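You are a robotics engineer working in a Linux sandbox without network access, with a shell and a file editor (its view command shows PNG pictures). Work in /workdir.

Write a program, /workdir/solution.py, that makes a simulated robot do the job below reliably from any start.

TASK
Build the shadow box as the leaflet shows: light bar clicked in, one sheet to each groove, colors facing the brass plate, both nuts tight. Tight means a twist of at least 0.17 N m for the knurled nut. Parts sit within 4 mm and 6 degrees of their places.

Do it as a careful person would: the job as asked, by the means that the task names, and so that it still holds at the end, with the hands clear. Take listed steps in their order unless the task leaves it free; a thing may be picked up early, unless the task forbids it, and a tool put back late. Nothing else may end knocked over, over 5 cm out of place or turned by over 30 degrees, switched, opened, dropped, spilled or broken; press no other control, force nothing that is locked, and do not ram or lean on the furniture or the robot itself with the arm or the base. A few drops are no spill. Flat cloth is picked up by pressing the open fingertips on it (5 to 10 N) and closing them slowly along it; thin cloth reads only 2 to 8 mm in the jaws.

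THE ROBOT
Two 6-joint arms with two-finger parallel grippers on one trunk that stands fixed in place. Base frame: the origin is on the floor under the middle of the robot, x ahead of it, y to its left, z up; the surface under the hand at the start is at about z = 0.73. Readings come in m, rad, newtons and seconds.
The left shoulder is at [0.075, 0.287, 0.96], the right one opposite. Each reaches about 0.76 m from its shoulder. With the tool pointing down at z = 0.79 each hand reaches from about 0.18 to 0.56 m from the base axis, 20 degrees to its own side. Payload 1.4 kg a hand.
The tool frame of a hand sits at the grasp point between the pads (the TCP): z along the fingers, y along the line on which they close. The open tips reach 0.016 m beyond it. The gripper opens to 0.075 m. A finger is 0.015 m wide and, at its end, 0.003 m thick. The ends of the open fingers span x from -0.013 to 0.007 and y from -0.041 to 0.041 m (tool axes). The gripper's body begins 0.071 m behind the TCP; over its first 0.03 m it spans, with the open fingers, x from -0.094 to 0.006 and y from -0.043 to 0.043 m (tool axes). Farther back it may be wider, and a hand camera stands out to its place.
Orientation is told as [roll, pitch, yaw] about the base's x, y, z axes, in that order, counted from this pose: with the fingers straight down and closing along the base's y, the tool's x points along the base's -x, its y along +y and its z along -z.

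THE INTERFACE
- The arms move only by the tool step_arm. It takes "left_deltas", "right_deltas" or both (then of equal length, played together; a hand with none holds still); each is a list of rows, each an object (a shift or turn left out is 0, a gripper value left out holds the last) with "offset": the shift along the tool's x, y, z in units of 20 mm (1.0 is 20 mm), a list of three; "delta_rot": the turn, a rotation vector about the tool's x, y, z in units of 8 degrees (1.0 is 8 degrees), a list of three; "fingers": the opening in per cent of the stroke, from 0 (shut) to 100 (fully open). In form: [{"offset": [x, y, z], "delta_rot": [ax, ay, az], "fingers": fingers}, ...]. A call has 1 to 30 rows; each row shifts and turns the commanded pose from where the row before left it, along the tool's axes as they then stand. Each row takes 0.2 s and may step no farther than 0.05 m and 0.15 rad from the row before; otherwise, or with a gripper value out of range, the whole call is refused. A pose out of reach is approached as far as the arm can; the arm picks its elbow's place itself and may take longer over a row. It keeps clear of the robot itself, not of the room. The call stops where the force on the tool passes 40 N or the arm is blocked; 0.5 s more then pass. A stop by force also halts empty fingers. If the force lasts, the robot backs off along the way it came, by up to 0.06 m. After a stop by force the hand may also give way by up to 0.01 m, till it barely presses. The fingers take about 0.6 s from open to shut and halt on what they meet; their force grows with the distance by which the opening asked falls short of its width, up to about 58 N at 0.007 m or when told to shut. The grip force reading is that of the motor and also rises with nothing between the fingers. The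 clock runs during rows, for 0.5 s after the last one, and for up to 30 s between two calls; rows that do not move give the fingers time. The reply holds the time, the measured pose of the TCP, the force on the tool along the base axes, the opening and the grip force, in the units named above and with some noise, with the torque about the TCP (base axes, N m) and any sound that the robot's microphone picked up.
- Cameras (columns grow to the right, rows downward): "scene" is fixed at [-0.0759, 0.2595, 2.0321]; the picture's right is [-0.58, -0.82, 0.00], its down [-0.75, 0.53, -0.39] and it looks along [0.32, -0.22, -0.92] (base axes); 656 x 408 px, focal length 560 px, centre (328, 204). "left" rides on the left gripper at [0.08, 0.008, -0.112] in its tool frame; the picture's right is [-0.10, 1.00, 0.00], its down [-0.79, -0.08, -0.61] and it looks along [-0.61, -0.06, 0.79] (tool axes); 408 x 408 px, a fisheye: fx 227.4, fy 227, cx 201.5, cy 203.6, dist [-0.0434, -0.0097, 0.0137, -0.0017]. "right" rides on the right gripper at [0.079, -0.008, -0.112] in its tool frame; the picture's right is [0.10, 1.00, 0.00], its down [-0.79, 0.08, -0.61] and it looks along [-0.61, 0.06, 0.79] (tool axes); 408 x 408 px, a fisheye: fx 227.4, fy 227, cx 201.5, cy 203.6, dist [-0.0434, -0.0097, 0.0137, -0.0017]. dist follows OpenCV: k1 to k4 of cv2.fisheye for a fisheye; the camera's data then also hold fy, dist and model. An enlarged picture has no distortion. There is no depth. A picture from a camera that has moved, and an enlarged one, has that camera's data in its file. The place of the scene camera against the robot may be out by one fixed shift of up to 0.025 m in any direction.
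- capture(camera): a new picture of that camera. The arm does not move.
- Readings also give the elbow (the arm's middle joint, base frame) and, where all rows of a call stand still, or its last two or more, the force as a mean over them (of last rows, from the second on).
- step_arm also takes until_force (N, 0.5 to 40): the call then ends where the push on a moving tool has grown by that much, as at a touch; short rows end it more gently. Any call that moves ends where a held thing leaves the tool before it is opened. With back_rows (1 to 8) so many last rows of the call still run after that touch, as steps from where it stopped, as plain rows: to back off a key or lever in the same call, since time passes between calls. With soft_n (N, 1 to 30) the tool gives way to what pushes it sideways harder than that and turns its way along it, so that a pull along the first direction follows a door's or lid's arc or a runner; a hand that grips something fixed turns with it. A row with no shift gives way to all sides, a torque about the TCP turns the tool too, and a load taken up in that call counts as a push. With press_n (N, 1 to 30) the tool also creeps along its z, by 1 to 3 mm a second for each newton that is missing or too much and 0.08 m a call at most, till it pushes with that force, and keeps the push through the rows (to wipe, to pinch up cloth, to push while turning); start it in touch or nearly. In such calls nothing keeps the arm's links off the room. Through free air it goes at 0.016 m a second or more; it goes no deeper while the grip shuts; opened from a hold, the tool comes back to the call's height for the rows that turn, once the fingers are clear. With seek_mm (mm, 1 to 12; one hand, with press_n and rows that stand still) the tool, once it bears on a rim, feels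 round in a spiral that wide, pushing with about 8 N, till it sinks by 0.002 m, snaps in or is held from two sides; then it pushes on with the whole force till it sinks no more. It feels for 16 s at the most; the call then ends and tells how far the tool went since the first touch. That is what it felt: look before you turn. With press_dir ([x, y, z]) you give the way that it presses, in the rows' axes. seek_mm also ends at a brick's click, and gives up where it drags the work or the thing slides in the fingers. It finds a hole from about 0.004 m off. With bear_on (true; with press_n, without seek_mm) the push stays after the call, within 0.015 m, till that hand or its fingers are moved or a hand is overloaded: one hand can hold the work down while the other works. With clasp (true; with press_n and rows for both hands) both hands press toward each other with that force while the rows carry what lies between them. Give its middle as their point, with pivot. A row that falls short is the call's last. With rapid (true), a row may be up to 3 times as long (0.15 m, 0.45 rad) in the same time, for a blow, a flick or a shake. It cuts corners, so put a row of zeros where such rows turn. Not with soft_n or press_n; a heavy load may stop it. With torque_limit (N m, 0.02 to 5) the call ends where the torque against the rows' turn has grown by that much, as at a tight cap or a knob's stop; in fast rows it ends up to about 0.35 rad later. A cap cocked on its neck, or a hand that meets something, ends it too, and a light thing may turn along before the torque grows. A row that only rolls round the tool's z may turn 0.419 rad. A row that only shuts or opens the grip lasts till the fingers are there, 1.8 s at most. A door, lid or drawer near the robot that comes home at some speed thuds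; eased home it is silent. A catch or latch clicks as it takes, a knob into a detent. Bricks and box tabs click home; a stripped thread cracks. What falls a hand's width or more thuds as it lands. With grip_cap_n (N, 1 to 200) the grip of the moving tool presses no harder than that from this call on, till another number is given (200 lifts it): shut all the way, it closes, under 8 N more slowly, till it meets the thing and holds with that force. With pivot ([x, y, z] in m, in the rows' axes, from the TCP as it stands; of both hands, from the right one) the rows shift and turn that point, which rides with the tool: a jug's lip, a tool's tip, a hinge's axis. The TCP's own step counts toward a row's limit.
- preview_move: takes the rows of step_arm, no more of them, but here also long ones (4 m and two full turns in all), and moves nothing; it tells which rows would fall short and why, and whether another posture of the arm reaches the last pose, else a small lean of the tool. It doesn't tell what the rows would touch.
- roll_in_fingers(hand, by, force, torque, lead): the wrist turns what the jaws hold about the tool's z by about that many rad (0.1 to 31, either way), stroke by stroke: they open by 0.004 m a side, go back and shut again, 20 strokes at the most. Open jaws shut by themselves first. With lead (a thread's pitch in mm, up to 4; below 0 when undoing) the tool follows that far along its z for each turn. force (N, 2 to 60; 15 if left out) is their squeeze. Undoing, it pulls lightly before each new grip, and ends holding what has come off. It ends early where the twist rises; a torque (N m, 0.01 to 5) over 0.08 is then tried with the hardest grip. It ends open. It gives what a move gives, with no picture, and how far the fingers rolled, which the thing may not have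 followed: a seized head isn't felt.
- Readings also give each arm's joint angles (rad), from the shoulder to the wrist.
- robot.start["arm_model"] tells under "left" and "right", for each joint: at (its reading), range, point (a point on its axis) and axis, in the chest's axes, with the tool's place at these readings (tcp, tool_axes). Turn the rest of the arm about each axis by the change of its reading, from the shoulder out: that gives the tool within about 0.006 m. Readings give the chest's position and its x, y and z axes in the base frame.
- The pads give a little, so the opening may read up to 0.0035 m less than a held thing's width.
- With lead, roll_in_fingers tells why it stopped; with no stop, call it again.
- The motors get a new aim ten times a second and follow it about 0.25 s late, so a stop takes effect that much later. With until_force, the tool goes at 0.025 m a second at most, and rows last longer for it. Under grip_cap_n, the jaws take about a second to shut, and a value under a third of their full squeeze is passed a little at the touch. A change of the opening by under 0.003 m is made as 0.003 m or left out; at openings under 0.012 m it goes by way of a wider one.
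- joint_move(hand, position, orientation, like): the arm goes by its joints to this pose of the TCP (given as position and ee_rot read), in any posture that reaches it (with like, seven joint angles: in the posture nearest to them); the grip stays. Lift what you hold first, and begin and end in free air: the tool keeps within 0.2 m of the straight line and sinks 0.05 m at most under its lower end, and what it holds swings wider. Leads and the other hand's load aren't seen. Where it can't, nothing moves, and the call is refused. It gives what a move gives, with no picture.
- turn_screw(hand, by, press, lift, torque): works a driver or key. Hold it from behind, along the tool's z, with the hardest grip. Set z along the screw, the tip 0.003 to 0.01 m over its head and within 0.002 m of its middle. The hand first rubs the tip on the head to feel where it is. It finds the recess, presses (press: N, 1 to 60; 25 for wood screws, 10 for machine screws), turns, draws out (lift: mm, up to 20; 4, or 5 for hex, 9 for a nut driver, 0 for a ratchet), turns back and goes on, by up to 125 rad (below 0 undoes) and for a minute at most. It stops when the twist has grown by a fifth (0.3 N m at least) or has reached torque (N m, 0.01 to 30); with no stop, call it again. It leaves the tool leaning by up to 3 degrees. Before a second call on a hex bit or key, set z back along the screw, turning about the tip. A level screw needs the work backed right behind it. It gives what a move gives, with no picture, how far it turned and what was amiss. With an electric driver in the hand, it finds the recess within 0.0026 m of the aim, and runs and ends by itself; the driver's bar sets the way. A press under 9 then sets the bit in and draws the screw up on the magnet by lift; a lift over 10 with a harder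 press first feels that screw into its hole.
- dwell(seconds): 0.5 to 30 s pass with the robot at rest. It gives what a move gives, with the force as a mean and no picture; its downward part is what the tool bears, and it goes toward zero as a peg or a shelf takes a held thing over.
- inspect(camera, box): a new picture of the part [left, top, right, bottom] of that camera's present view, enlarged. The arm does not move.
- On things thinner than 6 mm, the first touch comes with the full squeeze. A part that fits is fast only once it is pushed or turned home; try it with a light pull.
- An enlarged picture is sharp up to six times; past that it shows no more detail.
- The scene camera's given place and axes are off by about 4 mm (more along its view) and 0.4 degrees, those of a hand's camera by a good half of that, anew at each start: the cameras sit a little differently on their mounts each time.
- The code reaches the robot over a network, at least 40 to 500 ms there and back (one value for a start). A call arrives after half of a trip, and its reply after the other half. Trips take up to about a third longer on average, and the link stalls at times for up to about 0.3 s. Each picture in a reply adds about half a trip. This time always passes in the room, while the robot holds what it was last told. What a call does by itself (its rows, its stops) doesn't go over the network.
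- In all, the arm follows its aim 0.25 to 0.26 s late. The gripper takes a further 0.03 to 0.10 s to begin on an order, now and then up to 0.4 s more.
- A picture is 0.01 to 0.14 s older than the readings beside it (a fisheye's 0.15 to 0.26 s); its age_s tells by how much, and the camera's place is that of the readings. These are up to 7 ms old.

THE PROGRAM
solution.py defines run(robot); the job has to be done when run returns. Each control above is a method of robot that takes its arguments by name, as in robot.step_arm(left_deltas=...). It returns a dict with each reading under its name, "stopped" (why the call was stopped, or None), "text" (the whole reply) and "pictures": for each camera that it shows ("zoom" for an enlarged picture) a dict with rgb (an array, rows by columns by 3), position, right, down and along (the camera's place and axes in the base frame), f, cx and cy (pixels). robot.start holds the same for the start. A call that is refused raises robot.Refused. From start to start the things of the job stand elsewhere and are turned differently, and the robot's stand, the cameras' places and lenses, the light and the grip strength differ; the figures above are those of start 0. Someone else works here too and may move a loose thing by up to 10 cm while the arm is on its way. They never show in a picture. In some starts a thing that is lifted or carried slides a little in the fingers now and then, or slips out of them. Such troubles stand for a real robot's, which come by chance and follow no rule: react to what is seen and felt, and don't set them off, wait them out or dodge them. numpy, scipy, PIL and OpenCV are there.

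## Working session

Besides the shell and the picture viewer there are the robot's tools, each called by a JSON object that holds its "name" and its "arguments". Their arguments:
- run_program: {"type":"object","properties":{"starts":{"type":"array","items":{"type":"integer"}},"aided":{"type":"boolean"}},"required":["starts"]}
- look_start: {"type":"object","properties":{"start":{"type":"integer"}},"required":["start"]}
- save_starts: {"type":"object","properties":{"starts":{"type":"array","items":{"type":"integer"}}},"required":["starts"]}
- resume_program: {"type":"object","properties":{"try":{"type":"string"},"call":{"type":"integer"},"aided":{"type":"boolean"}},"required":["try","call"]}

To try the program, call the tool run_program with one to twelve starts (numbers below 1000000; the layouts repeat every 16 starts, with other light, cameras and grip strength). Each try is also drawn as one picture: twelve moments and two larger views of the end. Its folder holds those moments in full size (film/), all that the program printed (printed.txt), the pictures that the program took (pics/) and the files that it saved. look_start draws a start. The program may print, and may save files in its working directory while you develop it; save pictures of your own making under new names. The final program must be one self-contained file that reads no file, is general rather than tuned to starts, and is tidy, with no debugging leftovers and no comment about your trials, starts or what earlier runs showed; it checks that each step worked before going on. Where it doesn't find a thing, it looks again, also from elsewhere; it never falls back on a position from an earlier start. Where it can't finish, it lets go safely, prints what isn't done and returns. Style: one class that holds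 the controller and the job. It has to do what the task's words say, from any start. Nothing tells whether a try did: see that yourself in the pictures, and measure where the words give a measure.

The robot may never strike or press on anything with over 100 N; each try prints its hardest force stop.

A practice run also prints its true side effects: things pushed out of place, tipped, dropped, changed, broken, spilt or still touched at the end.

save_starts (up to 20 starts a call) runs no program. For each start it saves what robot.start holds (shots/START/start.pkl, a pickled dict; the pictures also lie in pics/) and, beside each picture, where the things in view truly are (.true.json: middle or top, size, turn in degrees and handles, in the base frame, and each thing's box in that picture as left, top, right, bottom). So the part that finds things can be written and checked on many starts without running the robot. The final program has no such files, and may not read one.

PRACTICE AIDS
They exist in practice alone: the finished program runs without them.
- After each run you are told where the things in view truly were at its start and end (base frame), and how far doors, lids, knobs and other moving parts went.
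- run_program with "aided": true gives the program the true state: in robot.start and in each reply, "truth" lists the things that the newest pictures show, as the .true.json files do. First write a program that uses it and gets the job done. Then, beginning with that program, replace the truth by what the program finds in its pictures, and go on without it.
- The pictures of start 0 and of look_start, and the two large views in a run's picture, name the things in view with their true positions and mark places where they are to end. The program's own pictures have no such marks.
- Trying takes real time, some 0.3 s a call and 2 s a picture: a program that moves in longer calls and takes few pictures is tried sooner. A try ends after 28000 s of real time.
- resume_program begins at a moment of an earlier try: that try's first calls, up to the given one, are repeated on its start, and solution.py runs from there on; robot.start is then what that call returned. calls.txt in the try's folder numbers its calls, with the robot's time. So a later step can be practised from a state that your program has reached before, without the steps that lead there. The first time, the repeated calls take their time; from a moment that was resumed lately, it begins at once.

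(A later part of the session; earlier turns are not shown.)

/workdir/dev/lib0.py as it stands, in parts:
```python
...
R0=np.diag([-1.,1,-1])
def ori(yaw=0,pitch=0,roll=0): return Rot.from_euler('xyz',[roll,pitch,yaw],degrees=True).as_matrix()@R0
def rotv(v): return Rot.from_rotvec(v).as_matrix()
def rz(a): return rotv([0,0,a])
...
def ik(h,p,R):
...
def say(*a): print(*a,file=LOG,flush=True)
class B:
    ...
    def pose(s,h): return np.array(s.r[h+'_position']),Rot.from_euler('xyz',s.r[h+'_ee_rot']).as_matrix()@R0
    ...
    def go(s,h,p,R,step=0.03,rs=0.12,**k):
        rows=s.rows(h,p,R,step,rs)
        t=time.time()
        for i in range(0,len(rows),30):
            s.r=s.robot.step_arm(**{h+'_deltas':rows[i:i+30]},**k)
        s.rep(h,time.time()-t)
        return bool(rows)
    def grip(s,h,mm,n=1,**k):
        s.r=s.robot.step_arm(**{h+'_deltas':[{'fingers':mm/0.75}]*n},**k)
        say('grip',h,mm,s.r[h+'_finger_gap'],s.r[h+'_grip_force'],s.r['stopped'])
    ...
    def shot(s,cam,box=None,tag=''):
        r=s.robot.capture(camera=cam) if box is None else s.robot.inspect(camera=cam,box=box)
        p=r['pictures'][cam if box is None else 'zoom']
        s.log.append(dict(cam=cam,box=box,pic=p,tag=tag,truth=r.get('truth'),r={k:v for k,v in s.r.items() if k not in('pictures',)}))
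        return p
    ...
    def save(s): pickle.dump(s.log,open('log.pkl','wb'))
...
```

```bash
cd /workdir; cat > dev/e4.py <<'E'
def run(robot):
    b=B(robot);rng=np.random.default_rng(1);D=[]
    for h,s in(('left',1),('right',-1)):
        b.go(h,[0.3,0.33*s,1.0],ori(0,-10))
    for h,s in(('right',-1),):
        p0=np.array([.33,-.1,.95]);Ra=ori(90,-20)
        b.go(h,p0,Ra)
        for k in range(70):
            a=[.001,.003,.008][k%3] if k<45 else .0007
            p,R=b.cmd[h]
            p=p+rng.normal(size=3)*a-(p-p0)*.1;R=rotv(rng.normal(size=3)*a*3)@R
            b.go(h,p,R)
            m1=b.pose(h);q1=b.r[h+'_joint angles']
            if k%2: b.r=robot.dwell(seconds=.5)
            D.append((ik(h,p,R),ik(h,*m1),q1,ik(h,*b.pose(h)),b.r[h+'_joint angles'],m1[0]-p,b.r[h+'_force']))
        b.go(h,[0.3,0.33*s,1.0],ori(0,-10))
    pickle.dump(D,open('fr.pkl','wb'))
    # turn the plinth by its near rod
    h='right'
    T={}
    for t in robot.start['truth']: T.setdefault(t['name'],t)
    pl=T['shadow box plinth'];c=np.array(pl['centre']);ax=rz(np.radians(pl['yaw']))[:,0]
    rod=c+ax*.099*(1 if ax[0]<0 else -1);rod[2]=.85
    R=ori(30,0)
    b.go(h,rod+[0,0,.09],R);b.shot(h)
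    b.go(h,rod,R,step=.015);b.shot(h)
    b.grip(h,0);b.shot(h)
    ctr=c-(rod-c)*.45;ctr[2]=rod[2]
    for a in range(10,61,10):
        Q=rz(np.radians(a));b.go(h,ctr+Q@(rod-ctr),Q@R,step=.008,rs=.05)
        say([t for t in robot.capture(camera=h)['truth'] if 'plinth' in t['name']])
    b.go(h,b.cmd[h][0]+[-.05,0.02,0],b.cmd[h][1],step=.008)
    say([t for t in robot.capture(camera=h)['truth'] if 'plinth' in t['name']])
    b.grip(h,75)
    b.go(h,b.cmd[h][0]+[0,0,.1],b.cmd[h][1])
    b.save()
E
cat dev/lib0.py dev/e4.py > solution.py
```

```text
(no output)
```

{"name": "run_program", "arguments": {"starts": [14], "aided": true}}

```text
start 14: the program ran to its end; ended at 142 s after 131 calls; force stops 0; side effects: none; picture: runs/007_start14/film.png
truly, at the start (base frame, m): shadow box plinth middle [0.379, -0.006, 0.813], turned 175.0 degrees; grooved side middle [0.284, 0.189, 0.801], turned -89.0 degrees; grooved side middle [0.434, 0.192, 0.801], turned -89.0 degrees; rabbit paper-cut middle [0.359, 0.323, 0.791], turned -89.0 degrees; cat paper-cut middle [0.483, 0.326, 0.791], turned -89.0 degrees; squirrel paper-cut middle [0.235, 0.32, 0.791], turned -89.0 degrees; fir paper-cut middle [0.421, 0.324, 0.791], turned -89.0 degrees; moon paper-cut middle [0.296, 0.322, 0.791], turned -89.0 degrees; front pane middle [0.433, -0.289, 0.791], turned -90.0 degrees; back board middle [0.483, -0.289, 0.791], turned -90.0 degrees; shadow box lid middle [0.271, -0.289, 0.753], turned -90.0 degrees; light bar middle [0.378, -0.289, 0.744], turned -90.0 degrees; knurled nut middle [0.43, -0.178, 0.742], turned 145.0 degrees; knurled nut middle [0.378, -0.39, 0.742], turned 90.0 degrees; woodwork tray middle [0.354, -0.289, 0.742], turned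 -90.0 degrees; paper-cut tray middle [0.357, 0.285, 0.742], turned -89.0 degrees
truly, at the end (base frame, m): shadow box plinth middle [0.403, -0.065, 0.813], turned -158.0 degrees; grooved side middle [0.284, 0.189, 0.801], turned -89.0 degrees; grooved side middle [0.434, 0.192, 0.801], turned -89.0 degrees; rabbit paper-cut middle [0.359, 0.323, 0.791], turned -89.0 degrees; cat paper-cut middle [0.483, 0.326, 0.791], turned -89.0 degrees; squirrel paper-cut middle [0.235, 0.32, 0.791], turned -89.0 degrees; fir paper-cut middle [0.421, 0.324, 0.791], turned -89.0 degrees; moon paper-cut middle [0.296, 0.322, 0.791], turned -89.0 degrees; front pane middle [0.434, -0.293, 0.791], turned -90.0 degrees; back board middle [0.484, -0.293, 0.791], turned -90.0 degrees; shadow box lid middle [0.272, -0.294, 0.753], turned -90.0 degrees; light bar middle [0.379, -0.293, 0.744], turned -90.0 degrees; knurled nut middle [0.432, -0.182, 0.742], turned 145.0 degrees; knurled nut middle [0.379, -0.394, 0.742], turned 90.0 degrees; paper-cut tray middle [0.357, 0.285, 0.742], turned -89.0 degrees; woodwork tray middle [0.355, -0.294, 0.742], turned -90.0 degrees
```

```bash
cd /workdir; d=$(ls -d runs/* | tail -1); tail -22 $d/log.txt | cut -c1-200; python3 - <<E
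import pickle,numpy as np
np.set_printoptions(precision=1,suppress=True,linewidth=200)
D=pickle.load(open('$d/fr.pkl','rb'))
for k in range(1,34):
    c,m,q,m2,q2,e,F=D[k];c0=D[k-1][0];m0=D[k-1][3]
    print(k,'dcmd',(c-c0)*1e3,'dmeas',(m-m0)*1e3,'err',(c-m)*1e3,'creep',(m2-m)*1e3)
E
```

```text
right t 113.0 p [ 0.3279 -0.1013  0.9467] err mm [-1.4 -1.6  2.3] deg [-0.21  0.01  0.06] F [-1.0, -1.1, 0.3] T [-0.02, 0.02, 0.02] q [0.541, 0.194, 0.0, 1.738, 1.042, 1.185, -0.833] None 0.7s
right t 113.9 p [ 0.3279 -0.1012  0.9468] err mm [-0.6 -2.2  1.2] deg [-0.12 -0.1   0.05] F [-0.6, -1.3, 0.0] T [-0.02, 0.0, 0.03] q [0.541, 0.192, 0.0, 1.738, 1.042, 1.185, -0.833] None 0.7s
right t 118.3 p [ 0.3009 -0.3285  0.9959] err mm [ 0.9  1.5 -4.1] deg [0.28 0.49 0.56] F [-2.3, 0.7, -2.5] T [-0.02, -0.03, 0.08] q [-0.113, -0.096, 0.0, 1.838, 1.236, 1.545, -0.12] None 2.3s
right t 121.4 p [0.2808 0.0009 0.9427] err mm [ 0.4 -1.7  2.7] deg [ 0.24 -0.52  0.31] F [-2.2, -4.0, -0.9] T [-0.01, -0.02, 0.01] q [0.897, 0.557, 0.0, 1.258, 1.318, 1.576, 0.368] None 2.1s
right t 123.7 p [0.282  0.0035 0.8567] err mm [1.6 0.9 6.7] deg [ 0.54 -0.81  0.2 ] F [0.2, 0.8, 2.0] T [-0.01, 0.0, -0.03] q [0.899, 0.618, 0.0, 1.506, 1.002, 1.576, 0.372] None 1.3s
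grip right 0 0.0058 54.3 None
right t 127.2 p [ 0.2791 -0.0071  0.8552] err mm [-1.3 15.3  5.2] deg [ 2.7   0.16 -0.44] F [2.2, 5.4, 3.1] T [-0.21, 0.12, -0.09] q [0.89, 0.572, 0.0, 1.585, 0.949, 1.538, 0.201] None 1.5s
[{'name': 'shadow box plinth', 'centre': [0.379, -0.016, 0.813], 'size': [0.224, 0.124, 0.167], 'yaw': 179.0, 'tilt': 0, 'foot_top_z': [0.73, 0.897]}]
right t 129.1 p [ 0.2803 -0.0344  0.854 ] err mm [-4.4 12.6  4. ] deg [ 2.05  0.74 -0.31] F [0.3, 3.3, 2.3] T [-0.04, 0.03, -0.02] q [0.862, 0.517, 0.0, 1.677, 0.929, 1.538, -0.005] None 1.5s
[{'name': 'shadow box plinth', 'centre': [0.379, -0.031, 0.813], 'size': [0.224, 0.124, 0.167], 'yaw': -174.0, 'tilt': 0, 'foot_top_z': [0.73, 0.897]}]
right t 131.0 p [ 0.2858 -0.0599  0.8532] err mm [-7.5 10.6  3.2] deg [ 1.45  1.35 -0.29] F [1.0, 5.5, 3.3] T [-0.18, 0.02, -0.04] q [0.827, 0.475, 0.0, 1.749, 0.915, 1.536, -0.215] None 1.4s
[{'name': 'shadow box plinth', 'centre': [0.383, -0.046, 0.814], 'size': [0.224, 0.124, 0.167], 'yaw': -168.0, 'tilt': 0, 'foot_top_z': [0.73, 0.897]}]
right t 132.8 p [ 0.2976 -0.0866  0.8521] err mm [-8.2  5.6  2.1] deg [ 0.51  1.4  -0.27] F [-0.3, 3.5, 1.1] T [-0.12, -0.18, -0.02] q [0.778, 0.442, 0.0, 1.805, 0.908, 1.546, -0.438] None 1.5s
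[{'name': 'shadow box plinth', 'centre': [0.391, -0.061, 0.813], 'size': [0.224, 0.124, 0.167], 'yaw': -161.0, 'tilt': 0, 'foot_top_z': [0.73, 0.897]}]
right t 134.7 p [ 0.3076 -0.0984  0.8553] err mm [-14.3  13.    5.3] deg [ 1.98  2.61 -0.38] F [-2.4, 6.2, 6.4] T [-0.02, -0.07, -0.07] q [0.738, 0.417, 0.0, 1.822, 0.911, 1.515, -0.653] None 2.0s
[{'name': 'shadow box plinth', 'centre': [0.399, -0.069, 0.818], 'size': [0.224, 0.124, 0.167], 'yaw': -160.0, 'tilt': 4, 'foot_top_z': [0.73, 0.905]}]
right t 136.6 p [ 0.3204 -0.1101  0.8586] err mm [-20.6  17.4   8.6] deg [ 3.34  3.71 -0.45] F [-5.8, 5.8, 8.8] T [0.1, -0.23, -0.04] q [0.691, 0.398, 0.0, 1.831, 0.923, 1.485, -0.873] None 3.3s
[{'name': 'shadow box plinth', 'centre': [0.41, -0.076, 0.822], 'size': [0.224, 0.124, 0.167], 'yaw': -159.0, 'tilt': 9, 'foot_top_z': [0.73, 0.914]}]
right t 139.0 p [ 0.3044 -0.094   0.8521] err mm [13.4 13.5  2.1] deg [ 3.39 -1.87  0.47] F [4.8, 1.0, 0.8] T [0.19, 0.35, -0.03] q [0.789, 0.342, 0.0, 1.939, 0.796, 1.552, -0.791] None 3.4s
[{'name': 'shadow box plinth', 'centre': [0.401, -0.066, 0.817], 'size': [0.224, 0.124, 0.167], 'yaw': -158.0, 'tilt': 2, 'foot_top_z': [0.73, 0.904]}]
grip right 75 0.0749 0.1 None
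right t 142.2 p [ 0.2903 -0.108   0.9415] err mm [-0.7 -0.5 -8.5] deg [-0.29  0.97  0.3 ] F [0.6, 0.3, -0.7] T [0.03, -0.01, -0.01] q [0.794, 0.244, 0.0, 1.705, 1.21, 1.562, -0.782] None 1.0s
1 dcmd [ 5.7 -3.  -0.5  1.8 -2.1  1.3] dmeas [ 4.3  0.8 -1.1 -1.1 -0.1 -2.1] err [ 1.3  5.  -6.3  0.  -5.1 -5. ] creep [-0.7 -0.6  0.5 -0.6 -1.9  1.5]
2 dcmd [ -0.1 -27.2  49.  -31.9 -10.7   9.7] dmeas [  2.2  -5.3  33.9 -24.9 -10.1   1.9] err [ -0.3 -16.3   8.3  -6.4  -3.7   1.3] creep [0. 0. 0. 0. 0. 0.]
3 dcmd [-1.7  2.7 -4.5  6.8 -2.5 -4.5] dmeas [-2.1 -5.5  0.4  0.6 -0.4 -3.5] err [ 0.1 -8.   3.3 -0.2 -5.7  0.4] creep [ 1.2  0.1 -0.1  0.5 -0.4  1. ]
4 dcmd [ -0.5 -31.3  36.   -0.    1.5  -2.9] dmeas [ -1.5 -29.4  31.2   0.9  -0.7  -2.2] err [ -0.  -10.    8.1  -1.6  -3.2  -1.3] creep [0. 0. 0. 0. 0. 0.]
5 dcmd [-80.6  40.5 -31.4   7.1 -67.3 -90.1] dmeas [-70.   20.2 -12.9   2.1 -58.8 -78.3] err [-10.6  10.3 -10.4   3.4 -11.7 -13.1] creep [-0.3  0.7 -0.4 -0.2 -0.1 -0.3]
6 dcmd [ 1.5 -7.4  5.9 -3.1  2.2  3.4] dmeas [-2.4 -0.1  0.1  0.9 -0.4 -2.5] err [-6.4  2.4 -4.2 -0.4 -9.  -6.9] creep [0. 0. 0. 0. 0. 0.]
7 dcmd [-3.5 -5.1  5.3 -0.8 -0.7  1.3] dmeas [-2.  -1.2  1.4 -0.9  0.5 -2.6] err [ -7.8  -1.5  -0.3  -0.3 -10.2  -3. ] creep [0. 0. 0. 0. 0. 0.]
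8 dcmd [ 20.4  48.3 -70.6  36.   13.7  32.5] dmeas [  8.8  41.6 -63.1  32.5  -1.4  19.2] err [ 3.8  5.1 -7.8  3.3  4.9 10.2] creep [0. 0. 0. 0. 0. 0.]
9 dcmd [-0.3 -3.7  0.2  0.2  2.1  0.3] dmeas [-0.7 -2.2  0.6 -3.7  0.5  7.5] err [ 4.2  3.7 -8.2  7.1  6.5  3. ] creep [-0.7  0.   0.3 -0.1 -0.1 -0.7]
10 dcmd [ 8.8  7.1  2.3 -6.7  9.7 12.1] dmeas [ 5.   2.5 -2.6  1.9  3.5  3.2] err [ 8.6  8.2 -3.7 -1.3 12.8 12.6] creep [0. 0. 0. 0. 0. 0.]
11 dcmd [  4.5  41.7   1.5 -26.8 -18.4  15.8] dmeas [  8.5  41.8   1.9 -19.2  -2.7  17.7] err [ 4.6  8.  -4.1 -8.9 -2.9 10.8] creep [ 0.  -0.1 -0.3  0.4  0.   0. ]
12 dcmd [ 3.2 -8.1  3.  -0.1 -0.5  8.4] dmeas [ 3.7 -1.5  1.6 -9.3  1.5 12.9] err [ 4.1  1.5 -2.4 -0.1 -4.9  6.3] creep [0. 0. 0. 0. 0. 0.]
13 dcmd [  1.  -22.3  12.6  -7.5   8.3  11.2] dmeas [ 2.1 -4.9 -0.1  0.3  0.1  8. ] err [  3.  -15.9  10.3  -7.9   3.2   9.4] creep [ 0.   0.1  0.3 -0.4  0.   0. ]
14 dcmd [  0.3  44.1 -38.2   6.8  -7.5 -10.4] dmeas [  2.4  13.  -15.7   0.4  -0.7  -0.8] err [  0.9  15.2 -12.5  -1.1  -3.5  -0.2] creep [0. 0. 0. 0. 0. 0.]
15 dcmd [-0.7 -0.8 -4.5  6.1  0.   6.5] dmeas [-1.2  6.1 -7.7  4.5  0.4  1.7] err [ 1.4  8.3 -9.3  0.5 -3.9  4.6] creep [ 0.2  0.2 -0.2 -0.1  0.   0.3]
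16 dcmd [  1.6  -8.8  23.  -18.5  -0.5  -6.6] dmeas [ -0.6  -0.2   6.4 -12.6  -1.3  -5.1] err [ 3.3 -0.4  7.5 -5.3 -3.1  2.8] creep [0. 0. 0. 0. 0. 0.]
17 dcmd [ 17.7 -31.4  -4.4  -5.9  14.   55.7] dmeas [ 19.1 -15.3  -3.3  -1.7   4.9  48.3] err [  1.9 -16.5   6.4  -9.5   6.   10.2] creep [-0.8 -1.   1.5 -1.5 -1.7 -0.5]
18 dcmd [-4.3  1.1 -0.6  1.2 -1.5 -7.1] dmeas [-1.6 -0.8  0.6 -0.8  0.7  0.8] err [ -0.1 -13.6   3.7  -6.1   5.5   2.8] creep [0. 0. 0. 0. 0. 0.]
19 dcmd [ -0.2 -11.4  21.  -17.4   0.1  -6.8] dmeas [  1.7  -9.9  12.  -11.5   2.1  -0.9] err [ -2.  -15.   12.7 -12.    3.5  -3.1] creep [-0.9 -3.2  5.7 -4.8  0.5  0.9]
20 dcmd [-71.3  65.9  -4.3  -1.9 -52.3 -40.8] dmeas [-71.3  44.    2.5 -10.1 -40.5 -42.6] err [-1.2 10.1  0.3  1.  -8.8 -2.1] creep [0. 0. 0. 0. 0. 0.]
21 dcmd [  8.2 -10.4   6.    1.6   2.9   6.7] dmeas [ 2.3  3.7  1.6 -0.7 -4.5  0.2] err [ 4.7 -4.   4.7  3.3 -1.4  4.4] creep [ 0.   0.1  0.3 -0.4  0.   0. ]
22 dcmd [ 11.3 -10.2   4.6  -0.5  11.2  19.7] dmeas [10.2 -0.9  0.8  0.8  7.5 16.1] err [  5.8 -13.5   8.2   2.4   2.3   7.9] creep [0. 0. 0. 0. 0. 0.]
23 dcmd [-35.8 -27.   64.2 -43.  -35.5 -31.2] dmeas [-30.1 -21.4  60.3 -31.  -31.2 -23.7] err [  0.1 -19.1  12.1  -9.7  -2.    0.4] creep [-0.3 -0.5  1.1 -1.3  0.3  1.9]
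24 dcmd [ 2.2 -4.1 -5.3  7.  -0.5  6.4] dmeas [ 1.3 -3.4 -0.1  0.8 -0.3 -1.6] err [  1.3 -19.4   5.8  -2.1  -2.4   6.5] creep [0. 0. 0. 0. 0. 0.]
25 dcmd [  0.5   7.7  -8.7   8.5   6.2 -16.9] dmeas [ -0.9   0.    0.5   0.7   0.5 -10.3] err [  2.8 -11.7  -3.3   5.7   3.2  -0.1] creep [-0.6 -0.8  0.9 -1.1 -1.7 -0.3]
26 dcmd [ 16.6  -3.6  64.2 -52.1  -6.4  25.9] dmeas [ 14.5   1.5  44.  -32.4  -0.5  16.9] err [  5.4 -16.1  16.  -12.9  -1.    9.2] creep [0. 0. 0. 0. 0. 0.]
27 dcmd [  1.9  -1.7 -17.1  22.2  -4.4   2.2] dmeas [ 9.3 -5.5  2.7  2.6  1.2  8.7] err [ -2.  -12.3  -3.9   6.6  -6.6   2.7] creep [-0.1  0.3 -0.4  0.1 -0.  -0.2]
28 dcmd [ 3.5 -9.2 -2.6 10.1 -0.4  2.3] dmeas [ 1.  -8.5 -0.3 11.1 -0.7  1. ] err [  0.7 -13.3  -5.8   5.4  -6.3   4.2] creep [0. 0. 0. 0. 0. 0.]
29 dcmd [48.7 -0.9  3.3 18.8 18.8 15.8] dmeas [45.5 -3.3 -1.4 20.1  8.7 14. ] err [  3.9 -10.9  -1.1   4.1   3.8   6. ] creep [ 0.4 -0.2  0.2 -0.2  0.1  0.5]
30 dcmd [ -7.1   2.1 -11.4   8.1  -9.1  -2.7] dmeas [-3.   1.5 -2.4 11.8 -3.1 -1. ] err [ -0.7 -10.2 -10.2   0.6  -2.4   3.9] creep [0. 0. 0. 0. 0. 0.]
31 dcmd [ 3.  -3.2  9.9 -7.4 -0.3 -8.8] dmeas [-0.8 -1.7  1.9 -2.1 -0.  -5.7] err [  3.1 -11.7  -2.3  -4.8  -2.6   0.8] creep [ 0.7 -0.   0.  -0.3  0.1  0.7]
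32 dcmd [-60.5  30.9 -56.4  96.7  13.3 -72.3] dmeas [-54.3   4.3 -45.9  86.7   1.8 -67.6] err [ -3.8  14.8 -12.8   5.6   8.7  -4.6] creep [0. 0. 0. 0. 0. 0.]
33 dcmd [ -0.4  -3.5 -14.7  13.1  -3.9  -1.4] dmeas [ -2.3   2.4 -19.7  19.5   1.1  -0.8] err [-1.9  8.9 -7.8 -0.8  3.7 -5.1] creep [-0.5  1.  -1.3  1.3 -0.2 -2.7]
```

```bash
cd /workdir; cat >> dev/lib0.py <<'E'
def fk(h,q):
    s=1 if h=='left' else -1
    az=-s*q[0];th=q[1]+q[2]+q[3]-np.pi
    R=rz(az)@Rot.from_euler('YXZ',[th,s*(q[4]-np.pi/2),s*q[5]]).as_matrix()@R0
    f=q[1]+q[2]-np.arctan2(.06,.245);L2=np.hypot(.245,.06)
    r=.02+.264*np.sin(q[1])+L2*np.sin(f)-.074*np.sin(th);z=.264*np.cos(q[1])+L2*np.cos(f)-.074*np.cos(th)
    return np.array([.06+r*np.cos(az),.3*s+r*np.sin(az),.96+z])+.1663*R[:,2]+.044*R[:,0],R
def play(b,h,qs,**k):
    rows=[]
    for q in qs: rows+=b.rows(h,*fk(h,q),step=.048,rs=.145)
    b.r=b.robot.step_arm(**{h+'_deltas':rows},**k)
E
cat > dev/e5.py <<'E'
def run(robot):
    b=B(robot);rng=np.random.default_rng(1);D=[]
    for h,s in(('left',1),('right',-1)):
        b.go(h,[0.3,0.33*s,1.0],ori(0,-10))
    h='right'
    p0=np.array([.33,-.1,.95]);Ra=ori(90,-20)
    b.go(h,p0,Ra);q0=ik(h,p0,Ra)
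    bv=np.array([.008,.016,.014,.011,.010,.011])
    modes={'none':[0],
      'a':[(-1)**k*a for k,a in enumerate(np.linspace(2.,.5,10))]+[0],
      'b':[(-1)**k*a for k,a in enumerate(np.linspace(1.4,.5,7)) for _ in(0,1)]+[0],
      'c':[(-1)**k*a for k,a in enumerate(np.linspace(1.3,.7,10))]+[0],
      'd':[(-1)**k*a for k,a in enumerate(np.linspace(3,.5,16))]+[0]}
    for k in range(14):
        for m,seq in modes.items():
            q=ik(h,p0+rng.normal(size=3)*.005,rotv(rng.normal(size=3)*.02)@Ra)
            play(b,h,[q]+[q+a*bv for a in seq])
            D.append((m,q,ik(h,*b.pose(h)),b.pose(h)[0]-fk(h,q)[0]))
    R=[]
    for a in list(np.arange(0,.05,.004))+list(np.arange(.05,-.03,-.004)):
        play(b,h,[q0+a*np.array([1,1,-1,1,1,1])]);R.append((a,ik(h,*b.pose(h))-q0,b.r[h+'_force']))
    pickle.dump((D,R),open('fr.pkl','wb'))
E
cat dev/lib0.py dev/e5.py > solution.py
```

```text
(no output)
```

{"name": "run_program", "arguments": {"starts": [14]}}

```text
start 14: the program ran to its end; ended at 286 s after 106 calls; force stops 0; side effects: none; picture: runs/008_start14/film.png
truly, at the start (base frame, m): shadow box plinth middle [0.379, -0.006, 0.813], turned 175.0 degrees; grooved side middle [0.284, 0.189, 0.801], turned -89.0 degrees; grooved side middle [0.434, 0.192, 0.801], turned -89.0 degrees; rabbit paper-cut middle [0.359, 0.323, 0.791], turned -89.0 degrees; cat paper-cut middle [0.483, 0.326, 0.791], turned -89.0 degrees; squirrel paper-cut middle [0.235, 0.32, 0.791], turned -89.0 degrees; fir paper-cut middle [0.421, 0.324, 0.791], turned -89.0 degrees; moon paper-cut middle [0.296, 0.322, 0.791], turned -89.0 degrees; front pane middle [0.433, -0.289, 0.791], turned -90.0 degrees; back board middle [0.483, -0.289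, 0.791], turned -90.0 degrees; shadow box lid middle [0.271, -0.289, 0.753], turned -90.0 degrees; light bar middle [0.378, -0.289, 0.744], turned -90.0 degrees; knurled nut middle [0.43, -0.178, 0.742], turned 145.0 degrees; knurled nut middle [0.378, -0.39, 0.742], turned 90.0 degrees; woodwork tray middle [0.354, -0.289, 0.742], turned -90.0 degrees; paper-cut tray middle [0.357, 0.285, 0.742], turned -89.0 degrees
truly, at the end (base frame, m): shadow box plinth middle [0.379, -0.006, 0.813], turned 175.0 degrees; grooved side middle [0.284, 0.189, 0.801], turned -89.0 degrees; grooved side middle [0.434, 0.192, 0.801], turned -89.0 degrees; rabbit paper-cut middle [0.359, 0.323, 0.791], turned -89.0 degrees; cat paper-cut middle [0.483, 0.326, 0.791], turned -89.0 degrees; squirrel paper-cut middle [0.235, 0.32, 0.791], turned -89.0 degrees; fir paper-cut middle [0.421, 0.324, 0.791], turned -89.0 degrees; moon paper-cut middle [0.296, 0.322, 0.791], turned -89.0 degrees; front pane middle [0.433, -0.289, 0.791], turned -90.0 degrees; back board middle [0.483, -0.289, 0.791], turned -90.0 degrees; shadow box lid middle [0.271, -0.289, 0.753], turned -90.0 degrees; light bar middle [0.378, -0.289, 0.744], turned -90.0 degrees; knurled nut middle [0.43, -0.178, 0.742], turned 145.0 degrees; knurled nut middle [0.378, -0.39, 0.742], turned 90.0 degrees; paper-cut tray middle [0.357, 0.285, 0.742], turned -89.0 degrees; woodwork tray middle [0.354, -0.289, 0.742], turned -90.0 degrees
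```

```bash
cd /workdir; d=$(ls -d runs/* | tail -1); python3 - <<E
import pickle,numpy as np
np.set_printoptions(precision=1,suppress=True,linewidth=200)
D,R=pickle.load(open('$d/fr.pkl','rb'))
for m in ['none','a','b','c','d']:
    e=np.array([d[2]-d[1] for d in D if d[0]==m])*1e3;p=np.array([d[3] for d in D if d[0]==m])*1e3
    print(m,'mean',e.mean(0),'sd',e.std(0),'pos',p.mean(0),p.std(0).round(2).tolist())
for a,q,F in R: print('%5.0f'%(a*1e3),(a-q*[1,1,-1,1,1,1])*1e3)
E
```

```text
none mean [-0.1 -4.7  6.2 -1.4 -4.1 -3.3] sd [ 3.5 10.5 10.9  8.4  6.4  4.3] pos [-1.3 -0.2 -0.1] [1.35, 0.92, 1.86]
a mean [ 1.9  2.7  0.8 -0.8 -1.2 -1.4] sd [2.1 3.5 4.2 3.3 1.4 2.5] pos [-0.5  0.6 -1. ] [0.87, 0.58, 0.8]
b mean [ 2.1  0.3  3.9  0.2 -2.3 -0.5] sd [2.6 2.7 4.5 2.7 1.4 2.2] pos [-1.5  0.2 -1.1] [1.12, 0.84, 0.87]
c mean [ 2.7  0.5  1.  -0.5 -1.6 -2.1] sd [3.2 2.6 2.9 3.1 2.4 3.8] pos [-0.7  0.8 -0.4] [0.84, 0.8, 0.83]
d mean [ 1.8  1.4  2.1 -0.6 -1.7 -2.3] sd [2.3 2.1 3.1 3.8 1.8 2.8] pos [-0.8  0.5 -1. ] [0.68, 0.9, 0.95]
    0 [-9.9 -9.7 -6.3 -3.6 -6.3 -7.2]
    4 [-6.6 -7.2 -3.8 -1.1 -2.4 -5.3]
    8 [-4.2 -3.9  0.2  3.4  1.7 -0.9]
   12 [-3.2  0.5  4.   1.2  2.2  2.7]
   16 [0.5 4.3 7.8 5.2 6.2 6.4]
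   20 [ 1.4  8.5 12.3  8.4  9.8  9.6]
   24 [-1.3  7.8 10.3  3.3  5.8  4.5]
   28 [ 0.8 10.9 13.   4.1  8.1  9.3]
   32 [ 3.6 14.1 15.6  7.1 10.   7.5]
   36 [ 3.  13.4 16.2  6.6  9.7  9.4]
   40 [-0.1 11.1 14.5  5.5  5.6  3.1]
   44 [ 3.5 14.1 14.6  6.7  9.5  6.7]
   48 [ 2.7 10.9 12.2  3.7  8.2  7.8]
   50 [ 4.9 12.5 13.8  5.6 10.2 10. ]
   46 [0.7 8.4 9.2 1.2 6.2 5.8]
   42 [-1.3  5.2  5.5 -2.6  4.1  3.6]
   38 [-2.2  0.5  0.3 -6.7  1.   0.6]
   34 [ -6.   -3.3  -3.5 -10.7  -3.   -3.2]
   30 [-4.3 -7.4 -7.9 -7.2 -1.6 -4.5]
   26 [ -6.7 -10.9 -10.9 -10.3  -5.9  -7. ]
   22 [ -6.4 -13.4 -12.3 -10.4  -3.5  -2.7]
   18 [ -5.9 -15.8  -9.1 -10.3  -2.6  -5.8]
   14 [ -9.2 -16.5 -12.9 -12.5  -7.9  -3.7]
   10 [ -6.9 -14.7 -12.2 -10.3  -5.9  -6.3]
    6 [ -7.1 -17.1 -13.9 -11.4  -6.7  -4.4]
    2 [ -9.2 -11.6  -5.8  -7.1  -8.6  -4.3]
   -2 [ -7.4 -14.1  -6.8  -8.8  -7.   -6.8]
   -6 [ -8.6 -10.3  -2.3  -2.3  -6.8  -2.3]
  -10 [ -6.8 -14.2  -7.5  -7.9  -4.4  -3.6]
  -14 [-10.5 -14.6  -9.   -5.7  -9.8  -8.4]
  -18 [ -8.1 -16.1 -12.2  -9.2  -5.5 -10. ]
  -22 [-5.7 -8.9 -2.5 -4.4 -6.3 -8. ]
  -26 [ -9.2 -14.2  -7.7 -10.  -10.4 -11. ]
```

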